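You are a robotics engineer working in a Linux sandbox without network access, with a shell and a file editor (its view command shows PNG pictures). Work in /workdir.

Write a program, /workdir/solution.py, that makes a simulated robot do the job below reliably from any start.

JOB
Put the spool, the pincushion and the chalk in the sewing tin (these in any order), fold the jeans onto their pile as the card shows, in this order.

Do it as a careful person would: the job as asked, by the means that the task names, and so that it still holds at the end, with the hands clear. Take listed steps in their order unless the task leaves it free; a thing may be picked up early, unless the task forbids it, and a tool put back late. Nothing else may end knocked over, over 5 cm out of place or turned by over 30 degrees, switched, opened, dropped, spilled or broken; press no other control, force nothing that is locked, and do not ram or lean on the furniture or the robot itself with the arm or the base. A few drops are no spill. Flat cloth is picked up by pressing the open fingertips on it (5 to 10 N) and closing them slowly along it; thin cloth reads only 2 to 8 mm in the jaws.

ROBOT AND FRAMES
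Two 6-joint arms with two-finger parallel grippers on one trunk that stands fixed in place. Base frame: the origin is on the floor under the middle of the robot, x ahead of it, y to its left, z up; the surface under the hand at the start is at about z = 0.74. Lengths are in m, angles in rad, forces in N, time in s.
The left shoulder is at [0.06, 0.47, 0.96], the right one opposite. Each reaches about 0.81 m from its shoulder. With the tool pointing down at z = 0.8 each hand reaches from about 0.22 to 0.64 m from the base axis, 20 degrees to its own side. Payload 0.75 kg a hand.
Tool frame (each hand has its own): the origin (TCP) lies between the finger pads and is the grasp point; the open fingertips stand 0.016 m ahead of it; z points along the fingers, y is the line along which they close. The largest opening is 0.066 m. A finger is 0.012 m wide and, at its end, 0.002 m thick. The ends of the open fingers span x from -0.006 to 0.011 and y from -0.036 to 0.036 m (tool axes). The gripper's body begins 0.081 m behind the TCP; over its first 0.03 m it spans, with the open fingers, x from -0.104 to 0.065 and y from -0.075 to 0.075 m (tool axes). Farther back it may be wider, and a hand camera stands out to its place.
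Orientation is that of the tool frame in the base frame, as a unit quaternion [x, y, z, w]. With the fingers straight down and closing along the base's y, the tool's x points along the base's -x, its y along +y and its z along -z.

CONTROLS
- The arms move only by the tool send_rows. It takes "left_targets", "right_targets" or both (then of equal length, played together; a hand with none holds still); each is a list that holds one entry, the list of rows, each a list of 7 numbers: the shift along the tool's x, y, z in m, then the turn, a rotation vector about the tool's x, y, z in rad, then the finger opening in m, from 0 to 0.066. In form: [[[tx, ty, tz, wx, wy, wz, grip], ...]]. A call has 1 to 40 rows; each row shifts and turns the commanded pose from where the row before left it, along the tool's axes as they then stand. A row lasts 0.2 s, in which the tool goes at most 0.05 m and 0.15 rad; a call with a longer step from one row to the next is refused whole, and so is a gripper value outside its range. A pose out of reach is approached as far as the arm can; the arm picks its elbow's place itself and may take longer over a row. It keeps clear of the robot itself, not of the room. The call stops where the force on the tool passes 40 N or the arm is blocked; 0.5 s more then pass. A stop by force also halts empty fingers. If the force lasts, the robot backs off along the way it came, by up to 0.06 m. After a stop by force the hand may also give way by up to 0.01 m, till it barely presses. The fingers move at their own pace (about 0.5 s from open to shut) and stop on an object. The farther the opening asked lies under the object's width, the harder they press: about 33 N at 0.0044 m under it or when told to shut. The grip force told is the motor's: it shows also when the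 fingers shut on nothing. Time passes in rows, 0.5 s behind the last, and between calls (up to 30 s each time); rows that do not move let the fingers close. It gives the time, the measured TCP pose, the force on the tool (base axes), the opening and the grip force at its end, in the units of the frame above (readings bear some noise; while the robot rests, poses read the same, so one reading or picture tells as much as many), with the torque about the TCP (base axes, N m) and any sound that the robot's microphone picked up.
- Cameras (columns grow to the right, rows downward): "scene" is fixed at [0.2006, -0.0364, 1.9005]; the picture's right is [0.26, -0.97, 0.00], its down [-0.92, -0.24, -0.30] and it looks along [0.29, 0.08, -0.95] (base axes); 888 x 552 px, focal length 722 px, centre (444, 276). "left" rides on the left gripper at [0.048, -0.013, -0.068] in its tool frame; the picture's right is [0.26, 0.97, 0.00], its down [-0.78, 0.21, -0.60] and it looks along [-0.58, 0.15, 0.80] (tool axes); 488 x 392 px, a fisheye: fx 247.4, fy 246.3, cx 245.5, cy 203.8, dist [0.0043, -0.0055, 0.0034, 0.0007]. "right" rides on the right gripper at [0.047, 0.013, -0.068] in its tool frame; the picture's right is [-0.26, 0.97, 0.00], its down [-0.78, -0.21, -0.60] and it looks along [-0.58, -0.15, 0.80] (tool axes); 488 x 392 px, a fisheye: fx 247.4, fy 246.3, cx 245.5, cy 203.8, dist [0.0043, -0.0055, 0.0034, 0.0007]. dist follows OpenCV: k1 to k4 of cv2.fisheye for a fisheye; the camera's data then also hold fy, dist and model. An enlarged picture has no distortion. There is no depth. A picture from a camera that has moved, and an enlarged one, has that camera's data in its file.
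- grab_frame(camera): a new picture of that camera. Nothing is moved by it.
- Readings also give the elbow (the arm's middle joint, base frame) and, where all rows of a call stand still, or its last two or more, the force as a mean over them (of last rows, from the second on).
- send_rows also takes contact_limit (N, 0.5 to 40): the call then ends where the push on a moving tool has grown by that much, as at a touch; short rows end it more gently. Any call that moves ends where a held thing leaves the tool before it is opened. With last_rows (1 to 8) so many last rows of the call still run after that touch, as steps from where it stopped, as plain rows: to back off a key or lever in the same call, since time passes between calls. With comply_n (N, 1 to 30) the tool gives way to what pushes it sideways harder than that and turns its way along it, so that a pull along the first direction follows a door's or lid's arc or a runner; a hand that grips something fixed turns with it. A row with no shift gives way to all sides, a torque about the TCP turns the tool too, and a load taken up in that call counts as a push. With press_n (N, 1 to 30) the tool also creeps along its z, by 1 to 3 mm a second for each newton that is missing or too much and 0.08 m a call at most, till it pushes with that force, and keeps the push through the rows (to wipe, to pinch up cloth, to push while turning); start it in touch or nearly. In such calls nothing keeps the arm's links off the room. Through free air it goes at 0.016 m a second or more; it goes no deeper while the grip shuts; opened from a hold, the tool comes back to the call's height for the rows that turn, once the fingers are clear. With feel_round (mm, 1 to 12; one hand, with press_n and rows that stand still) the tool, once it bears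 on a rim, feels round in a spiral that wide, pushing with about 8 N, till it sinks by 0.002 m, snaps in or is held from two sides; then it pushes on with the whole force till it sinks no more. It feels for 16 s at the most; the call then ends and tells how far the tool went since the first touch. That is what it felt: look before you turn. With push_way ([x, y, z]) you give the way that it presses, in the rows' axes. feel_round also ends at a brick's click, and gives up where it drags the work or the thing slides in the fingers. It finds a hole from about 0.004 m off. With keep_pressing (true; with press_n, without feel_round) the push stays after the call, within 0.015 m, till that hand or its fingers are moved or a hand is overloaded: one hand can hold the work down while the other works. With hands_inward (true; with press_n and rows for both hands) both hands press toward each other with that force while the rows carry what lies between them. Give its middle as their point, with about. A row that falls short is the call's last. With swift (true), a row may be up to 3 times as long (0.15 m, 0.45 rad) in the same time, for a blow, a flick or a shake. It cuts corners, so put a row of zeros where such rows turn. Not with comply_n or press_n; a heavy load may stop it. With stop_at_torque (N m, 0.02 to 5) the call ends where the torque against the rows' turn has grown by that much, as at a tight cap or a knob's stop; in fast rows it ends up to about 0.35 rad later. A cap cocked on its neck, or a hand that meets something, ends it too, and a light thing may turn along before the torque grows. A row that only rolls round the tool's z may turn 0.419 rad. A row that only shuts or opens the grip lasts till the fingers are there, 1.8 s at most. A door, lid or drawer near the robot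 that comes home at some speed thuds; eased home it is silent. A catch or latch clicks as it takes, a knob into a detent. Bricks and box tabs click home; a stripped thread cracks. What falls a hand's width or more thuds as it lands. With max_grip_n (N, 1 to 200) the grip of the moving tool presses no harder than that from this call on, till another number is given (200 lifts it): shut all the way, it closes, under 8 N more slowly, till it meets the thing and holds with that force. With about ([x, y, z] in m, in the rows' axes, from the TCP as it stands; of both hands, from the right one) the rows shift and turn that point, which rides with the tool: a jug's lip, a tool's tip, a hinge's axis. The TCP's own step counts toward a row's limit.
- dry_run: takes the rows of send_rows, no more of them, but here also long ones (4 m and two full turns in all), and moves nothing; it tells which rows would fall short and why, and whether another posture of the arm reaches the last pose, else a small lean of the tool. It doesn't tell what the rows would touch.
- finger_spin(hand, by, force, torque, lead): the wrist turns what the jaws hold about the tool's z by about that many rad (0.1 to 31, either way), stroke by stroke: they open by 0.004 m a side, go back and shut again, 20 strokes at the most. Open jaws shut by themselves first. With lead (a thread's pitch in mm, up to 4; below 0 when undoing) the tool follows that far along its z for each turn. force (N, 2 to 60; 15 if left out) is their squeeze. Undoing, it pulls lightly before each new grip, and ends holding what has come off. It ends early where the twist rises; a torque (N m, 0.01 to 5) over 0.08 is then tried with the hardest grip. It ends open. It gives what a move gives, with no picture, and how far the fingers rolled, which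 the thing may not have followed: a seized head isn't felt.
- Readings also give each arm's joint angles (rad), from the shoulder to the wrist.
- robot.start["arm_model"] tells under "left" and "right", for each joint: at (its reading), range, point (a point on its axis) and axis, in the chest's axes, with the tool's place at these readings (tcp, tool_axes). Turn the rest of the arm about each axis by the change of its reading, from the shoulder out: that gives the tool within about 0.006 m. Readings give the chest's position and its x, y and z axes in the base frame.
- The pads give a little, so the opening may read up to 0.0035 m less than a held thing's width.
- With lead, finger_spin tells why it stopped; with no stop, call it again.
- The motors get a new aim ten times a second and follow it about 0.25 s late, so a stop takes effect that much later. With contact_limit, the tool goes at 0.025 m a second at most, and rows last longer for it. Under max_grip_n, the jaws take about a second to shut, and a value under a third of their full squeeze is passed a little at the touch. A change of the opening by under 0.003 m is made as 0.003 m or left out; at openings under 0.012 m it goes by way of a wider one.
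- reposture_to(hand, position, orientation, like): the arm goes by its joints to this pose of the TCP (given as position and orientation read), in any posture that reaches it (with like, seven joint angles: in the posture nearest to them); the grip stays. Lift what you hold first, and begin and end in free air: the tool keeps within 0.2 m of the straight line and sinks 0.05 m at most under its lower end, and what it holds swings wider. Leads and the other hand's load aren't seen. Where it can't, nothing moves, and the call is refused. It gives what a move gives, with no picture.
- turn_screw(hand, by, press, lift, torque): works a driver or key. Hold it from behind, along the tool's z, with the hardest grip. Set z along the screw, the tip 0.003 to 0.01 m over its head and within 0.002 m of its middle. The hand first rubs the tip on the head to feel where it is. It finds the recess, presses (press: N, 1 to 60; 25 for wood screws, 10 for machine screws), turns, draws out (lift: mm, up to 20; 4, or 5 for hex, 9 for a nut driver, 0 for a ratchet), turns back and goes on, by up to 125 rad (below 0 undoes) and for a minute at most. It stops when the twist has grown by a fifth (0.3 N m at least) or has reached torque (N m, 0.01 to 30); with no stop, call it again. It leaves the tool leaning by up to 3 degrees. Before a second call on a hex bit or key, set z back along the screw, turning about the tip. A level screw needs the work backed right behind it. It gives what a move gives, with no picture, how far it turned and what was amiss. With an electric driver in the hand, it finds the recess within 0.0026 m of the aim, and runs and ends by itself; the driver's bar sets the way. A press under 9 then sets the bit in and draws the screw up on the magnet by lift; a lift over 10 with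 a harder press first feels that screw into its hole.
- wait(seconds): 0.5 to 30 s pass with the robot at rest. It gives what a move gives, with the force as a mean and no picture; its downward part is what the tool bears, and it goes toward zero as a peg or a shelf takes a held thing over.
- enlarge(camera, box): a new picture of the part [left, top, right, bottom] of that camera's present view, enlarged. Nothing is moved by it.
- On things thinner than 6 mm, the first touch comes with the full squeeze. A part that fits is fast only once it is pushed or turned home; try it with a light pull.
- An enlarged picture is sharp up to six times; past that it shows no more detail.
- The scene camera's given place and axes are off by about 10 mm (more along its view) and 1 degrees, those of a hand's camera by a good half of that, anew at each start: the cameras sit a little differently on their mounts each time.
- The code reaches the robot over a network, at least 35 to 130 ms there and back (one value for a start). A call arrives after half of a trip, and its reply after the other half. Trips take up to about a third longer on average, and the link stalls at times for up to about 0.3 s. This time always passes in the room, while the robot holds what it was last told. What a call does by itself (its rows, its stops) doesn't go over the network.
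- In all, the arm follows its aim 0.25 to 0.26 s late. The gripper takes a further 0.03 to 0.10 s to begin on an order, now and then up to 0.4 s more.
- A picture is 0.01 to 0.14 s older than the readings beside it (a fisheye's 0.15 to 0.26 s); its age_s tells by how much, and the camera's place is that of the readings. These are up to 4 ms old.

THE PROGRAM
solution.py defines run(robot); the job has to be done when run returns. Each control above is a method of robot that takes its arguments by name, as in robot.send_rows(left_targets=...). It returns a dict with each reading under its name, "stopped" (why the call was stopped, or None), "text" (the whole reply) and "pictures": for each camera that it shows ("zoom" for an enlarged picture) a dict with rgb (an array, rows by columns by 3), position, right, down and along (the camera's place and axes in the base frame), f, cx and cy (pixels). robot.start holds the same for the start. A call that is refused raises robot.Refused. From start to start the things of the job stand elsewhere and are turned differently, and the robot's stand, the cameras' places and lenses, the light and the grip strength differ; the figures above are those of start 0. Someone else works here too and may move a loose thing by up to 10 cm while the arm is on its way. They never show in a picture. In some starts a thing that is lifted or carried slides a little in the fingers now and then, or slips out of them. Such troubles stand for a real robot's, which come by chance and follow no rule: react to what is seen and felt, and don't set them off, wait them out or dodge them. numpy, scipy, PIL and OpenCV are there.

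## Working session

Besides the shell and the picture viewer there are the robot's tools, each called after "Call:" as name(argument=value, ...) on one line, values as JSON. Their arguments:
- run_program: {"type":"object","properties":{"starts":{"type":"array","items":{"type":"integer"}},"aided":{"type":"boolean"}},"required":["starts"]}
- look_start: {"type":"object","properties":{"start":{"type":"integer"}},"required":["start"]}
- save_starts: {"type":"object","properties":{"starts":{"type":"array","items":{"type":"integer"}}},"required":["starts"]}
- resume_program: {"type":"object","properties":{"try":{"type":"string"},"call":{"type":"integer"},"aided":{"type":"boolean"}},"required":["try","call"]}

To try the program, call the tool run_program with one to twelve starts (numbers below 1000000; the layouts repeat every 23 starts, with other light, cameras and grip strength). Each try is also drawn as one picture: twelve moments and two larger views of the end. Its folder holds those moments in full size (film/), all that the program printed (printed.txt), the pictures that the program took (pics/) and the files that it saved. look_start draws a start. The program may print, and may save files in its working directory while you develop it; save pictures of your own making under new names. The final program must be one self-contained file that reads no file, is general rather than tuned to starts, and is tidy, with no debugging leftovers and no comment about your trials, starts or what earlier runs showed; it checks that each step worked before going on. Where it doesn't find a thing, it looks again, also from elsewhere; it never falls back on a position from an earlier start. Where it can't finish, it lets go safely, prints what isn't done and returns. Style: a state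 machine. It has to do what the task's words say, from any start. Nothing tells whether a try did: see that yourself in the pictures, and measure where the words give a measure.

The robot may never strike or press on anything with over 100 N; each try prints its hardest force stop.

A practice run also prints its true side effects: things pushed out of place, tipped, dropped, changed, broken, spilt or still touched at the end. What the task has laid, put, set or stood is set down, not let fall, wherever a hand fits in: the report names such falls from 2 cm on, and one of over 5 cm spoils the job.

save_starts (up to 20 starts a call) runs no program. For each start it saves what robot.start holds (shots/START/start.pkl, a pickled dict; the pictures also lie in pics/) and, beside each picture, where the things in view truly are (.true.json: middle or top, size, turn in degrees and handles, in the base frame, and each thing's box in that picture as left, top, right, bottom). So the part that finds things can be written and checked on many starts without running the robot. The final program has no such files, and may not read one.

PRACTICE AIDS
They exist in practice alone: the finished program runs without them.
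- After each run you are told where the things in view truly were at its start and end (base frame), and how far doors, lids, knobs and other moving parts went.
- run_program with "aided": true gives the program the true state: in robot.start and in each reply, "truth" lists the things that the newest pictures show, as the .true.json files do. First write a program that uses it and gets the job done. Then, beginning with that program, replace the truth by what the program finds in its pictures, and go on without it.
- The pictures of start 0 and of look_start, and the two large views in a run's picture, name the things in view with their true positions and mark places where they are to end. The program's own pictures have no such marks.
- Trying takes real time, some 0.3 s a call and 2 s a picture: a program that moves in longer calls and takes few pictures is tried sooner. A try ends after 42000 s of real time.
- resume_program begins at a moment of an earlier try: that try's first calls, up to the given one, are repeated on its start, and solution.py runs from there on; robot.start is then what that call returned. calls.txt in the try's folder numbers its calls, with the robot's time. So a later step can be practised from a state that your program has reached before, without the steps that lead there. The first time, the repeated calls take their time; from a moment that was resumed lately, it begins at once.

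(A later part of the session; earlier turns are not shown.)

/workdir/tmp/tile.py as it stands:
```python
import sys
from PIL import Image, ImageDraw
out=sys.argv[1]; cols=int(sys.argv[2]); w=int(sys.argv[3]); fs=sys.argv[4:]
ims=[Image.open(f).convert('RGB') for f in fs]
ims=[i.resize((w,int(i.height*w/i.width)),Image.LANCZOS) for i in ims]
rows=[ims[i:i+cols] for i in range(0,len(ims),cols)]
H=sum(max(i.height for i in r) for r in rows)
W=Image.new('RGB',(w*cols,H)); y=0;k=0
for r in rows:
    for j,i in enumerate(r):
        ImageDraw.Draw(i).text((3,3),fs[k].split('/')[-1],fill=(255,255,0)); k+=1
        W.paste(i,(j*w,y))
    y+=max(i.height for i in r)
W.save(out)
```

```bash
cd /workdir && cat dev/p3_cloth.py && sed -n 1,60p dev/p6_job.py
```

```text
# ---------------------------------------------------------------- seeing cloth

def outer_edge(v):
    """How far the outer seam of the spread jeans lies from their centre line."""
    return np.interp(v, HALF[11:-1, 1], HALF[11:-1, 0])


def near_seam_shift(view, jeans, v):
    """By how much the near leg's outer seam, about v, lies across from where the frame has it."""
    points, normals, error = Edges(view, 600).on_level(view.place, view.axes, CLOTH_MIDDLE)
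    local = jeans.into(points)
    shift = local[:, 0] + outer_edge(local[:, 1])
    good = ((normals @ jeans.axes)[:, 0] < -0.7) & (np.abs(shift) < 0.05) & (error < 0.006)
    good &= (np.abs(local[:, 1] - v) < 0.14) & (local[:, 1] > 0.02) & (local[:, 1] < LENGTH - 0.04)
    return float(np.median(shift[good])) if good.sum() > 10 else 0.0


def denim_share(views, places):
    """At what share of these places on the table the views show denim, as far as they show them."""
    votes = []
    for view in views:
        pixels = view.project(at_height(places, CLOTH_MIDDLE))
        seen = view.sample(view.clear & (view.light > 25), pixels) > 0.99
        votes += list(view.sample(view.blueness, pixels)[seen] > 0.01)
    return float(np.mean(votes)) if votes else 0.0


class Footprint:
    """Where denim lies about the origin of a frame, on a grid, as far as all the views agree.

    Of several pieces it is the one that covers most of the grid's part `core` (in the frame's axes).
    """

    CELL = 0.002

    def __init__(self, views, frame, half, levels, core):
        self.frame = frame
        self.along, self.across = (np.arange(-h, h, self.CELL) + self.CELL / 2 for h in half)
        self.local = np.stack(np.meshgrid(self.along, self.across, indexing="ij"), -1)
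        points = frame.out(self.local)
        filled = np.zeros(points.shape[:2], bool)
        for z in levels:
            denim, bare = np.zeros((2, *filled.shape), bool)
            for view in views:
                pixels = view.project(at_height(points, z))
                seen = view.sample(view.clear & (view.light > 25), pixels) > 0.99
                blueness = view.sample(view.blueness, pixels)
                denim |= seen & (blueness > 0.01)
                bare |= seen & (blueness < -0.01)
            filled |= denim & ~bare
        labels = ndimage.label(ndimage.binary_opening(ndimage.binary_closing(filled, iterations=2), iterations=2))[0]
        chosen = np.argmax(np.bincount(labels[core(self.local)], minlength=2)[1:]) + 1
        self.mask = ndimage.binary_fill_holes(labels == chosen)

    def end(self):
        """The end of the cloth that faces along the frame: its middle, its heading and its width."""
        columns = self.mask.sum(0) > 8
        if columns.sum() < 20:
            return None
        reach = np.where(self.mask, self.along[:, None], -1.0).max(0)[columns] + self.CELL / 2
        across = self.across[columns]
        front = reach > np.percentile(reach, 80) - 0.022
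        for _ in range(3):
            slope, offset = np.polyfit(across[front], reach[front], 1)
            front = np.abs(reach - slope * across - offset) < 0.012
        low, high = across[front].min(), across[front].max()
        inner = front & (np.abs(across - (low + high) / 2) < 0.36 * (high - low))
        slope, offset = np.polyfit(across[inner], reach[inner], 1)
        middle = self.frame.out([offset + slope * (low + high) / 2, (low + high) / 2])
        return middle, self.frame.yaw - np.degrees(np.arctan(slope)), high - low + self.CELL

    def box(self, turns=np.arange(-15, 15.1, 0.5)):
        """The tightest rectangle about the cloth, turned from the frame by one of `turns`: frame and size."""
        rim = self.local[self.mask & ~ndimage.binary_erosion(self.mask)]
        if len(rim) < 50:
            return None
        spans = [np.percentile(Frame((0, 0), t).into(rim), [1, 99], axis=0) for t in turns]
        best = int(np.argmin([np.prod(high - low) for low, high in spans]))
        low, high = spans[best]
        middle = self.frame.out(Frame((0, 0), turns[best]).out((low + high) / 2))
        return Frame(middle, self.frame.yaw + turns[best]), high - low + self.CELL


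# ---------------------------------------------------------------- handling cloth

EDGE_TOLERANCE = 0.019                       # as the card gives it
# The hand's way while it drapes the hanging bundle: how far short of its end, to the side, and over the pile.
DRAPE = ((0.188, 0.014, 0.193), (0.158, 0.012, 0.183), (0.108, 0.006, 0.158), (0.058, 0.0, 0.113),
         (0.023, -0.004, 0.068), (0.0, -0.006, 0.026))


class Pinch:
    """A hold on all layers at an edge: one finger presses on the cloth, the other scoops from the table.

    The jaws close along the heading `inward`, with the inner finger `depth` from the edge, raised by `tilt`.
    """

    STAND_OFF = 0.010

    def __init__(self, arm, edge, inward, depth, tilt, thickness, most_sink=0.02):
        self.side, self.tilt, self.thickness, self.most_sink = arm.side, np.radians(tilt), thickness, most_sink
        self.opening = min(OPEN, (depth + self.STAND_OFF) / np.cos(self.tilt))
        span = self.opening * np.cos(self.tilt)
        self.held = edge + direction(inward) * (span - self.STAND_OFF)
        stances = sorted((lean + 0.7 * abs(twist), lean, twist)
                         for lean in range(0, 36, 2) for twist in range(-32, 33, 8))
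        for _, lean, self.twist in stances:
            yaw = inward + self.twist + 90 * OUTWARD[arm.side]
            toward = yaw if abs(wrap(yaw - arm.outward(edge))) < 90 else yaw + 180
            self.axes = leaning(tilt, inward + self.twist) @ pointing_down(yaw, lean, toward)
            self.way = direction(inward + self.twist)
            self.middle = self.held - self.way * span / 2
            if arm.reaches(at_height(self.middle + 0.008 * direction(arm.outward(edge)), TABLE - 0.004), self.axes):
                break
        else:
            raise Failed(f"an edge of the jeans is out of the {arm.side} arm's reach")
        self.lead = 0.002 + 0.009 * abs(self.way @ direction(arm.outward(edge)))

    def approach(self, body):
        rise = self.opening / 2 * np.sin(self.tilt)
        low = at_height(self.middle, TABLE + max(rise, self.thickness - rise) + 0.002)
        path = body.line(self.side, low + 0.05 * UP, self.axes, self.opening)
        return path + body.line(self.side, low, step=0.02, start=path[-1])

    def close(self, body):
        """Shut the fingers so that the inner one stays where it is and the outer one stays on the table."""
        tip, axes = body.pose(self.side)
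        self.held = tip[:2] + self.way * self.opening / 2 * np.cos(self.tilt)
        travel = max(0.0, self.opening - self.thickness / 2) / 2
        first = tip + at_height(self.way * self.lead, 0.0), axes, self.opening
        last = first[0] + at_height(self.way * (travel * np.cos(self.tilt) + 0.003), -travel * np.sin(self.tilt))
        path = [first] + body.line(self.side, last, rows=6, start=first)
        path = [(at_height(point, max(point[2], tip[2] - self.most_sink)), axes, opening)
                for (point, axes, _), opening in zip(path, np.linspace(self.opening, 0.0, len(path)))]
        return path + path[-1:] * 2


def has_cloth(body, holds):
    return all(body.width(hold.side) > 0.001 for hold in holds)


def pinch(body, holds, press):
    """Take the holds together, going on from where they are after a stop; tell whether each has cloth."""
    body.follow({hold.side: hold.approach(body) for hold in holds})
    show(body, 'near', [h.side for h in holds])  #D
    for _ in range(3):
        resting = {hold.side: body.line(hold.side, grip=hold.opening, rows=4) for hold in holds}
        body.follow(resting, press_n=press, max_grip_n=200)
        show(body, 'press', [h.side for h in holds])  #D
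        stopped = body.follow({hold.side: hold.close(body) for hold in holds}, press_n=press)
        show(body, 'pinch', [h.side for h in holds]); say('   held', [(h.held, h.twist) for h in holds])  #D
        if not stopped:
            break
        for hold in holds:
            hold.opening = body.width(hold.side) if body.width(hold.side) > hold.thickness else 0.0
    return has_cloth(body, holds)


def let_go(body, ways, sweep=0.055, rise=0.0):
    """Open the fingers, stroke the edge that they held flat along {side: way}, and go up.

    A stiff edge springs flat by itself and a level stroke would drag it: there the stroke rises.
    """
    paths = {}
    for side, way in ways.items():
        tip, axes = body.pose(side)
        paths[side] = [(tip - at_height(way * 0.004, 0.0), axes, 0.032 if body.width(side) < 0.009 else 0.046)]
    body.follow(paths)
    show(body, 'open', ways)  #D
    for side, way in ways.items():
        end = body.pose(side)[0] + at_height(way * sweep, rise)
        end[0] = max(end[0], NEAREST)
        paths[side] = body.route(side, [(end,), (end + 0.07 * UP,)], step=0.025)
    body.follow(paths)


def put_back(body, holds):
    """Lay what the fingers hold where they took it, and let go."""
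    places = {hold.side: (at_height(hold.held, TABLE + 0.008 + hold.thickness), hold.axes) for hold in holds}
    body.move(places, step=0.025)
    let_go(body, {hold.side: -hold.way for hold in holds}, 0.035)


def arc(body, side, end, profile, axes, rows=None):
    """A path to above `end` through (share of the way, z) pairs, turning evenly into `axes`."""
    arm, (tip, axes_from) = body.arms[side], body.pose(side)
    shares, heights = np.array([(0.0, tip[2]), *profile]).T
    corners = np.c_[tip[:2] + shares[:, None] * (np.asarray(end)[:2] - tip[:2]), heights]
    lengths = np.r_[0, np.cumsum(np.linalg.norm(np.diff(corners, axis=0), axis=1))]
    twist = turn_between(axes_from, axes)
    rows = rows or int(np.ceil(max(lengths[-1] / 0.034, np.linalg.norm(twist) / 0.13)))
    path = []
    for share in np.arange(1, rows + 1) / rows:
        point = np.array([np.interp(share * lengths[-1], lengths, corners[:, k]) for k in range(3)])
        path.append((point, arm.within_reach(point, axes_from @ turn(share * twist)), arm.grip))
    return path


# ---------------------------------------------------------------- the job

class Job:
    """The state machine. Each state does one step, checks it and gives the state that comes next."""

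    def __init__(self, robot):
        self.body = Body(robot)
        self.arms = self.body.arms
        self.tries = Counter()
        self.left_to_do = [*THINGS, "jeans"]
        self.seen = {}                  # the last sighting of the tin and of each small thing
        self.jeans = self.pile = None   # frames
        self.name = self.grasp = None   # the small thing in hand
        self.ends = None                # of the folded jeans: the one at the right, the one at the left
        self.bundle = self.size = self.hold = None

    def run(self):
        state = self.calibrate
        while state is not None:
            say(f"== {state.__name__} {self.name} t={self.body.reply['clock']:.0f}")  #D
            if state.__name__ == STOP_AT: return self.park()  #D
            state = state()

    def attempt(self, step, limit):
        """Count a try at a step; give the number of earlier ones."""
        self.tries[step] += 1
        if self.tries[step] > limit:
            raise Failed(f"could not {step}")
        return self.tries[step] - 1

    # ------------------------------------------------ looking about

    def survey(self, shift=0.0):
        """Pictures of the table from all round, by each hand's camera."""
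        body, views = self.body, {side: [] for side in SIDES}
        body.move({side: (at_height(body.pose(side)[0], 0.99),) for side in SIDES})
        for tip, *stance in SURVEY:
            poses = {side: survey_pose(side, np.add(tip, (0, 0, shift)), *stance) for side in SIDES}
            for side, view in body.look_from(poses).items():
                views[side].append(view)
        return views

    def withdraw(self, *sides):
        """Lift the hands straight up, then take them to their own sides, out of each other's way."""
        body = self.body
        paths = {}
        for side in sides:
            tip = body.pose(side)[0]
            stops = [(at_height(tip, max(tip[2], TABLE + 0.13)),), (staging(self.arms[side], tip, TABLE + 0.2),),
                     (np.array([0.34, 0.44 * OUTWARD[side], 0.99]), pointing_down(), OPEN)]
            paths[side] = body.route(side, stops, step=0.044)
        body.follow(paths)

    def ground_at(self, view, pixel, height):
        """The level that a thing stands on, seen at this pixel so high above it."""
        grounds = [(rectangle(self.pile, PILE_HALF), PILE_TOP), (self.jeans.out(SPREAD), TABLE + 0.008)]
        if "tin" in self.seen:
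            grounds.append((rectangle(self.seen["tin"].frame, TIN_INSIDE), TIN_FLOOR))
```

```bash
cd /workdir && sed -n 330,639p dev/p6_job.py
```

```text
            places = {"left": self.jeans.out((u, 0.55)), "right": self.jeans.out((u, 0.1))}
            views += self.look_down(places, height).values()
        jeans, share = find_spread(views, self.jeans)
        say('   spread', self.jeans.into(jeans.origin), round(jeans.yaw - self.jeans.yaw, 1), round(share, 2)); [keep('spread', v) for v in views]  #D
        if share < 0.6:
            return self.find_jeans
        self.jeans = jeans
        return self.fold_legs

    def fold_legs(self):
        """Take the far leg at hip and hem and lay it on the near one."""
        body, jeans = self.body, self.jeans
        press = 6 + 2 * self.attempt("lay one leg on the other", 3)
        hip, hem = (jeans.out((outer_edge(v), v)) for v in (0.55, 0.03))
        holds = [Pinch(self.arms["left"], hip, jeans.yaw + 195, depth=0.028, tilt=3, thickness=0.008),
                 Pinch(self.arms["right"], hem, jeans.yaw + 180, depth=0.025, tilt=3, thickness=0.008)]
        if pinch(body, holds, press):
            body.follow({hold.side: self.raise_leg(hold) for hold in holds})
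        show(body, 'Lapex'); truth(body, 'Lapex', jeans)  #D
        if not has_cloth(body, holds):
            put_back(body, holds)
            return self.find_jeans
        body.follow({hold.side: self.lower_leg(hold) for hold in holds})
        show(body, 'Ldown', J=jeans)  #D
        let_go(body, {side: direction(jeans.yaw + 180) for side in SIDES})
        return self.check_legs

    def check_legs(self):
        """See that the far leg has left its place, at the hip and at the hem."""
        jeans = self.jeans
        views = self.look_down({"left": jeans.out((0.02, 0.53)), "right": jeans.out((0.02, 0.1))})
        for side, v in (("left", 0.52), ("right", 0.08)):
            places = jeans.out(np.mgrid[0.07:0.16:0.01, v - 0.07:v + 0.07:0.01].reshape(2, -1).T)
            keep('legs', views[side]); say('   far leg', side, denim_share([views[side]], places))  #D
            if denim_share([views[side]], places) > 0.2:
                return self.find_jeans
        self.ends = jeans.out((-0.135, 0.0)), jeans.out((-0.063, LENGTH))
        return self.find_ends

    def raise_leg(self, hold):
        """The path from the far leg's outer seam to above the jeans' centre line."""
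        u, v = self.jeans.into(hold.held)
        top = 0.75 if hold.side == "left" else 0.62
        profile = [(share, TABLE + 0.008 + rise * u) for share, rise in ((0.2, 0.38), (0.55, top), (1, top))]
        axes = pointing_down(self.jeans.yaw - 90 * OUTWARD[hold.side])
        path = arc(self.body, hold.side, self.jeans.out((0.03 * u, v)), profile, axes, rows=6)
        return path + path[-1:]

    def lower_leg(self, hold):
        """The path on to the near leg's outer seam, where the hand's camera now sees it."""
        u, v = self.jeans.into(hold.held)
        at_hip = hold.side == "left"
        view = self.body.look(hold.side)
        shift = near_seam_shift(view, self.jeans, v)
        end = self.jeans.out((shift - u + (0.004 if at_hip else -0.010), v + (0.003 if at_hip else -0.003)))
        end[0] = max(end[0], NEAREST)
        keep('Lapex' + hold.side[0], view); say('   shift', hold.side, round(shift, 4), 'held', u, v, 'aim', self.jeans.into(end))  #D
        twist = 15 * at_hip + hold.twist * np.clip((end[0] - NEAREST - 0.008) / 0.04, 0, 1)
        profile = [(0.4, TABLE + 0.008 + (0.55 if at_hip else 0.44) * u), (0.75, TABLE + 0.008 + 0.28 * u),
                   (1, TABLE + 0.02)]
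        axes = pointing_down(self.jeans.yaw - 90 * OUTWARD[hold.side] - twist)
        return arc(self.body, hold.side, end, profile, axes, rows=6)

    def see_end(self, view, place, outward):
        """The middle of the end of the folded jeans near this place, and whether that is sure.

        If it isn't, the place given is the one to look at next.
        """
        frame = Frame(place, outward)
        end = Footprint([view], frame, (0.09, 0.13), [TABLE + 0.01], lambda local: local[..., 0] < -0.02).end()
        keep('end', view); say('   end', outward > 0, 'expected', place, 'found', end and (frame.into(end[0]), round(end[1] - outward, 1), round(end[2], 3)))  #D
        if end is None:
            return frame.out((-0.08, 0.0)), False
        return end[0], abs(frame.into(end[0])[0]) < 0.07

    def find_ends(self):
        """See where the two ends of the folded jeans lie; their distance tells what to do next."""
        self.attempt("see both ends of the jeans", 16)
        views = self.look_down({"right": self.ends[0], "left": self.ends[1]})
        right, right_sure = self.see_end(views["right"], self.ends[0], self.jeans.yaw - 90)
        left, left_sure = self.see_end(views["left"], self.ends[1], self.jeans.yaw + 90)
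        self.ends = right, left
        length = (left - right) @ self.jeans.axes[:, 1]
        say('   length', round(length, 3)); zoom(self.body, 'ends', at_height((left + right) / 2, 0.76), 0.1 + length * 0.45); truth(self.body, 'ends', self.jeans)  #D
        if not (right_sure and left_sure):
            return self.find_ends
        if length > 0.56:
            return self.fold_hems
        if length > 0.38:
            return self.fold_waist
        raise Failed("the jeans do not lie as they were folded")

    def room_at_waist(self, waist):
        """The gap between the waistband and the tin, which a finger has to get into."""
        return distance_to(rectangle(self.seen["tin"].frame, TIN_INSIDE + 0.003), waist)

    def pull_for_reach(self, side, place, way):
        """How far the jeans must be drawn along `way` for this hand to reach a place on them nearly upright."""
        pulls = np.arange(0.0, 0.16, 0.005)
        return next((pull for pull in pulls if lean_needed(self.arms[side], place + pull * way) <= 10), pulls[-1])

    def fold_hems(self):
        """Fold the hems over to the middle. On the way, draw the jeans off the tin and into reach."""
        body, (hem, waist) = self.body, self.ends
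        earlier = self.attempt("fold the hems over", 4)
        strip = Frame(waist, heading(waist - hem) - heading((0.072, LENGTH)))
        along = strip.axes[:, 1]
        tilt = np.interp(distance_to(rectangle(self.pile, PILE_HALF), hem), (0.045, 0.075), (8, 16))
        hold = Pinch(self.arms["right"], hem, strip.yaw + 90, 0.038 + 0.002 * earlier, tilt, thickness=0.012)
        if pinch(body, [hold], 10):
            body.move({"right": (at_height(hold.held + 0.01 * along, TABLE + 0.06),)}, step=0.03)
        show(body, 'Hlift', ['right'])  #D
        if body.width("right") < (0.003 if earlier < 2 else 0.001):
            put_back(body, [hold])
            return self.find_ends
        landing = np.array([-0.05, -0.272 - (hold.held - hem) @ along])
        back = 0.0
        for _ in range(3):
            pull = max(0.066 - self.room_at_waist(strip.origin),
                       self.pull_for_reach("right", strip.out(landing), -along))
            say('   pull', round(pull, 3), 'room', round(self.room_at_waist(strip.origin), 3))  #D
            if pull < 0.005 and back > 0:
                break
            back = min(0.09, back + max(pull, 0.0) + 0.006)
            body.follow({"right": body.line("right", at_height(hold.held - back * along, TABLE + 0.085), step=0.02),
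                         "left": body.line("left", *body.above("left", strip.origin, yaw=strip.yaw))})
            strip = Frame(self.see_end(body.look("left"), strip.origin, strip.yaw + 90)[0], strip.yaw)
        upright = pointing_down(strip.yaw)
        body.move({"right": (at_height(hold.held + (0.068 - back) * along, TABLE + 0.12), upright)}, step=0.03)
        profile = [(0.3, TABLE + 0.125), (0.55, TABLE + 0.095), (0.8, TABLE + 0.055), (1, TABLE + 0.028)]
        body.follow({"right": arc(body, "right", strip.out(landing), profile, upright)})
        show(body, 'Hdown', ['right'], strip); say('   aim', landing)  #D
        let_go(body, {"right": along})
        self.ends = strip.out((-0.057, -0.465)), strip.origin
        return self.find_ends

    def fold_waist(self):
        """Fold the waistband over until it is flush with the fold at the other end."""
        body, (fold, waist) = self.body, self.ends
        earlier = self.attempt("fold the waistband over", 4)
        strip = Frame(fold, heading(waist - fold) - heading((0.057, 0.468)))
        along = strip.axes[:, 1]
        tilt, depth = ((24, 0.040), (27, 0.036), (22, 0.044), (25, 0.040))[earlier]
        tilt = np.interp(self.room_at_waist(waist), (0.035, 0.06), (16, tilt))
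        hold = Pinch(self.arms["left"], waist, strip.yaw - 90, depth, tilt, thickness=0.012, most_sink=0.007)
        if pinch(body, [hold], 9):
            body.move({"left": (at_height(hold.held - 0.015 * along, TABLE + 0.07),)}, step=0.03)
        show(body, 'Wlift', ['left']); say('   room', self.room_at_waist(waist), 'tilt', tilt); keep('Wlift', body.look('left'))  #D
        if not (0.0035 < body.width("left") < 0.008 or earlier == 3 and has_cloth(body, [hold])):
            put_back(body, [hold])
            return self.find_ends
        landing = np.array([0.05, (waist - hold.held) @ along - 0.02])
        pull = self.pull_for_reach("left", strip.out(landing), along)
        raised = hold.held + (pull - 0.025 if pull else -0.05) * along
        upright = pointing_down(strip.yaw)
        stops = [(at_height(raised, TABLE + 0.125),), (at_height(raised - 0.075 * along, TABLE + 0.175), upright)]
        watch = body.line("right", *body.above("right", fold + (pull - 0.01) * along, yaw=strip.yaw))
        body.follow({"left": body.route("left", stops, step=0.03), "right": watch + watch[-1:]})
        strip = Frame(self.see_end(body.look("right"), fold + pull * along, strip.yaw - 90)[0], strip.yaw)
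        show(body, 'Wtop', ['left']); say('   pull', pull); zoom(body, 'Wtop', at_height(strip.out((0, 0.2)), 0.78), 0.3)  #D
        profile = [(0.35, TABLE + 0.175), (0.6, TABLE + 0.125), (0.82, TABLE + 0.07), (1, TABLE + 0.037)]
        body.follow({"left": arc(body, "left", strip.out(landing), profile, upright),
                     "right": body.line("right", at_height(strip.out((0.0, -0.3)), TABLE + 0.2), pointing_down())})
        show(body, 'Wdown', ['left'], strip); say('   aim', landing)  #D
        let_go(body, {"left": -along}, rise=0.02)
        self.bundle = Frame(strip.out((0.025, 0.115)), strip.yaw - 90)
        return self.measure_bundle

    # ------------------------------------------------ onto the pile

    def measure_bundle(self):
        """Measure the folded jeans; their frame heads toward the waistband."""
        body, guess = self.body, self.bundle
        height = 0.24 + 0.015 * self.attempt("measure the folded jeans", 6)
        body.move({"left": body.above("left", guess.out((-0.125, 0.0)), yaw=guess.yaw + 90)})
        views = []
        for across in (0.105, -0.035):
            places = {"left": guess.out((-0.125, across)), "right": guess.out((0.125, across))}
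            views += self.look_down(places, height, guess.yaw + 90).values()
        levels = TABLE + np.array([0.008, 0.02, 0.032])
        box = Footprint(views, guess, (0.2, 0.15), levels, lambda local: np.abs(local).max(-1) < 0.08).box()
        if box is None:
            return self.measure_bundle
        self.bundle, self.size = box
        [keep('bundle', v) for v in views]; say('   bundle', guess.into(self.bundle.origin), round(self.bundle.yaw - guess.yaw, 1), self.size); truth(body, 'bundle', self.bundle)  #D
        if self.size[0] > 0.3:
            self.ends = guess.out((0.115, -0.025)), guess.out((-0.35, 0.03))
            return self.find_ends
        if np.linalg.norm(self.bundle.origin - guess.origin) > 0.05:
            return self.measure_bundle
        self.withdraw("left")
        zoom(body, 'bundlez', at_height(self.bundle.origin, 0.76), 0.2)  #D
        return self.measure_pile

    def outline_at_pile(self, levels):
        """The denim at the pile's place, seen from above each of its corners; later looks are from other heights."""
        height = 0.32 + (0.0, 0.0, 0.03, -0.03)[self.attempt("measure the pile", 8) % 4]
        aims = ((0.15, 0.09), (0.15, -0.09), (-0.05, -0.09), (-0.05, 0.09))
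        views = [self.look_down({"right": self.pile.out(aim)}, height, self.pile.yaw)["right"] for aim in aims]
        [keep('pile', v) for v in views]  #D
        return Footprint(views, self.pile, (0.24, 0.21), levels, lambda local: np.abs(local).max(-1) < 0.08)

    def measure_pile(self):
        """See where the pile's edges lie now."""
        box = self.outline_at_pile([PILE_TOP - 0.03, PILE_TOP - 0.008]).box(np.arange(-30, 30, 0.5))
        if box is None:
            return self.measure_pile
        moved = np.linalg.norm(box[0].origin - self.pile.origin)
        self.pile = box[0]
        pile_truth(self, box[1])  #D
        return self.measure_pile if moved > 0.035 else self.take_bundle

    def take_bundle(self):
        """Pinch all layers at the waistband and lift the bundle till it hangs."""
        body, bundle = self.body, self.bundle
        earlier = self.attempt("take up the folded jeans", 4)
        tilt, depth = ((33, 0.043), (26, 0.05), (38, 0.042), (30, 0.047))[earlier]
        edge = bundle.out((self.size[0] / 2, -0.002))
        hold = Pinch(self.arms["right"], edge, bundle.yaw + 180, depth, tilt, thickness=0.03)
        pinch(body, [hold], 10)
        if body.width("right") < (0.0115 if earlier < 3 else 0.006):
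            put_back(body, [hold])
            return self.measure_bundle
        self.hold = hold
        say('   held in bundle', bundle.into(hold.held), 'tip', bundle.into(body.pose('right')[0]), 'tail moved [0. 0.]')  #D
        lifting = [(at_height(hold.held + 0.03 * hold.way, TABLE + 0.1),),
                   (at_height(hold.held + 0.08 * hold.way, TABLE + 0.21), pointing_down(bundle.yaw + 90)),
                   (at_height(hold.held + 0.03 * hold.way, TABLE + 0.28),)]
        body.follow({"right": body.route("right", lifting, step=0.035)})
        show(body, 'Blift', ['right'])  #D
        if not has_cloth(body, [hold]):
            body.grip("right", OPEN)
            return self.measure_bundle
        return self.lay_bundle

    def lay_bundle(self):
        """Carry the hanging bundle to the pile, and drape it from the near edge to the far one."""
        body, pile = self.body, self.pile
        along, across = self.bundle.into(self.hold.held) + (0.007, 0.0)
        axes = pointing_down(pile.yaw + 90)
        carrying = [(at_height(pile.out((-0.09, 0.15)), PILE_TOP + 0.248), axes),
                    (at_height(pile.out((along - 0.193, across + 0.014)), PILE_TOP + 0.23), axes)]
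        draping = [(at_height(pile.out((along - back, across + side)), PILE_TOP + rise), axes)
                   for back, side, rise in DRAPE]
        for stops, step in ((carrying, 0.035), (draping, 0.03)):
            if body.follow({"right": body.route("right", stops, step=step)}) or not has_cloth(body, [self.hold]):
                raise Failed("the folded jeans did not get onto the pile")
            if stops is carrying: show(body, 'Bover', ['right'], pile); zoom(body, 'Bover', at_height(pile.origin, 0.9), 0.25); truth(body, 'Bover', pile)  #D
        show(body, 'Bdown', ['right'], pile); say('   aim', along, across)  #D
        let_go(body, {"right": pile.axes[:, 0]}, 0.07, rise=0.05)
        return self.pat_waistband

    def pat_waistband(self):
        """Press down the waistband's free corner, where its layers gape."""
        body = self.body
        corner, axes = self.pile.out((0.095, -0.015)), pointing_down(self.pile.yaw)
        say('   before pat'); body.look('right'); truth(body, 'unpatted', self.pile)  #D
        stops = [(at_height(corner, PILE_TOP + height), axes, 0.03) for height in (0.1, 0.05)]
        body.follow({"right": body.route("right", stops, step=0.03)})
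        body.follow({"right": body.line("right", rows=12)}, press_n=10)
        show(body, 'pat', ['right'], self.pile)  #D
        body.move({"right": (at_height(body.pose("right")[0], PILE_TOP + 0.12),)}, step=0.03)
        return self.check_pile

    def check_pile(self):
        """See that the jeans keep within the pile's edges as the card asks."""
        box = self.outline_at_pile(PILE_TOP + np.array([0.008, 0.023, 0.038])).box([0])
        if box is None:
            return self.check_pile
        frame, size = box
        overhang = np.max(np.abs(self.pile.into(frame.origin)) + size / 2 - PILE_HALF)
        say('   final box', self.pile.into(frame.origin), size, 'overhang', overhang)  #D
        dev_final(self)  #D
        if overhang > EDGE_TOLERANCE:
            raise Failed(f"the jeans lie {1000 * overhang:.0f} mm over the pile's edge")
        self.left_to_do.remove("jeans")
        print(f"Done: the things are in the tin, the jeans within {1000 * max(overhang, 0):.0f} mm of the pile.")
        return self.park

    # ------------------------------------------------ the end

    def park(self):
        """The last state: both hands clear."""
        self.withdraw(*SIDES)

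    def put_down(self, side):
        """Lower whatever the hand holds onto what lies under it, and open the fingers."""
        body = self.body
        for _ in range(4):
            down = [float(x) for x in -body.pose(side)[1][2]]
            body.follow({side: body.line(side, rows=20)}, press_n=5, push_way=down)
        body.grip(side, OPEN)

    def let_go_safely(self):
        for side in SIDES:
            if self.arms[side].grip == 0.0:
                self.put_down(side)
        self.park()


def run(robot):
    robot = Tap(robot)  #D
    job = Job(robot)
    try:
        job.run()
    except Exception as trouble:    # a failed step, a refused call or a picture that makes no sense
        say('FAILED', traceback.format_exc())  #D
        print(f"Stopped: {trouble}. Not done: {', '.join(job.left_to_do)}.")
        job.let_go_safely()
    finally: dev_end(job)  #D
```

```bash
cd /workdir && cd runs/022_start201/pics && python3 ../../../tmp/tile.py /workdir/tmp/t.png 4 488 144_left.png 145_right.png 151_left.png 152_right.png 154_right.png 155_left.png 157_right.png 158_left.png 165_left.png 172_right.png 173_left.png 183_right.png 184_left.png 186_right.png 187_left.png; sed -n 110,170p ../calls.txt | cut -c1-220
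```

```text
110 138.5 s grab_frame
111 141.1 s send_rows
112 141.2 s grab_frame
113 141.3 s grab_frame
114 142.9 s send_rows
115 142.9 s grab_frame
116 143.0 s grab_frame
117 147.1 s send_rows
118 148.4 s send_rows
119 150.8 s send_rows
120 153.0 s send_rows
121 153.1 s grab_frame
122 153.2 s grab_frame
123 155.0 s send_rows
124 156.2 s send_rows
125 158.0 s send_rows
126 161.6 s send_rows
127 161.7 s grab_frame
128 161.8 s grab_frame
129 163.6 s send_rows
130 163.6 s grab_frame
131 163.7 s grab_frame
132 164.9 s send_rows
133 165.0 s grab_frame
134 165.1 s grab_frame
135 166.9 s send_rows
136 168.2 s send_rows
137 170.6 s send_rows
138 171.8 s send_rows
139 172.8 s send_rows
140 172.8 s grab_frame
141 174.1 s send_rows
142 176.0 s send_rows
143 176.8 s send_rows
144 178.6 s send_rows
145 180.6 s send_rows
146 180.6 s grab_frame
147 180.7 s grab_frame
148 183.0 s send_rows
149 184.4 s send_rows
150 186.8 s send_rows
151 187.9 s send_rows
152 189.1 s send_rows
153 189.9 s send_rows
154 191.6 s send_rows
155 193.2 s send_rows
156 193.3 s grab_frame
157 193.3 s grab_frame
158 194.6 s send_rows
159 194.6 s grab_frame
160 194.7 s grab_frame
161 197.3 s send_rows
```

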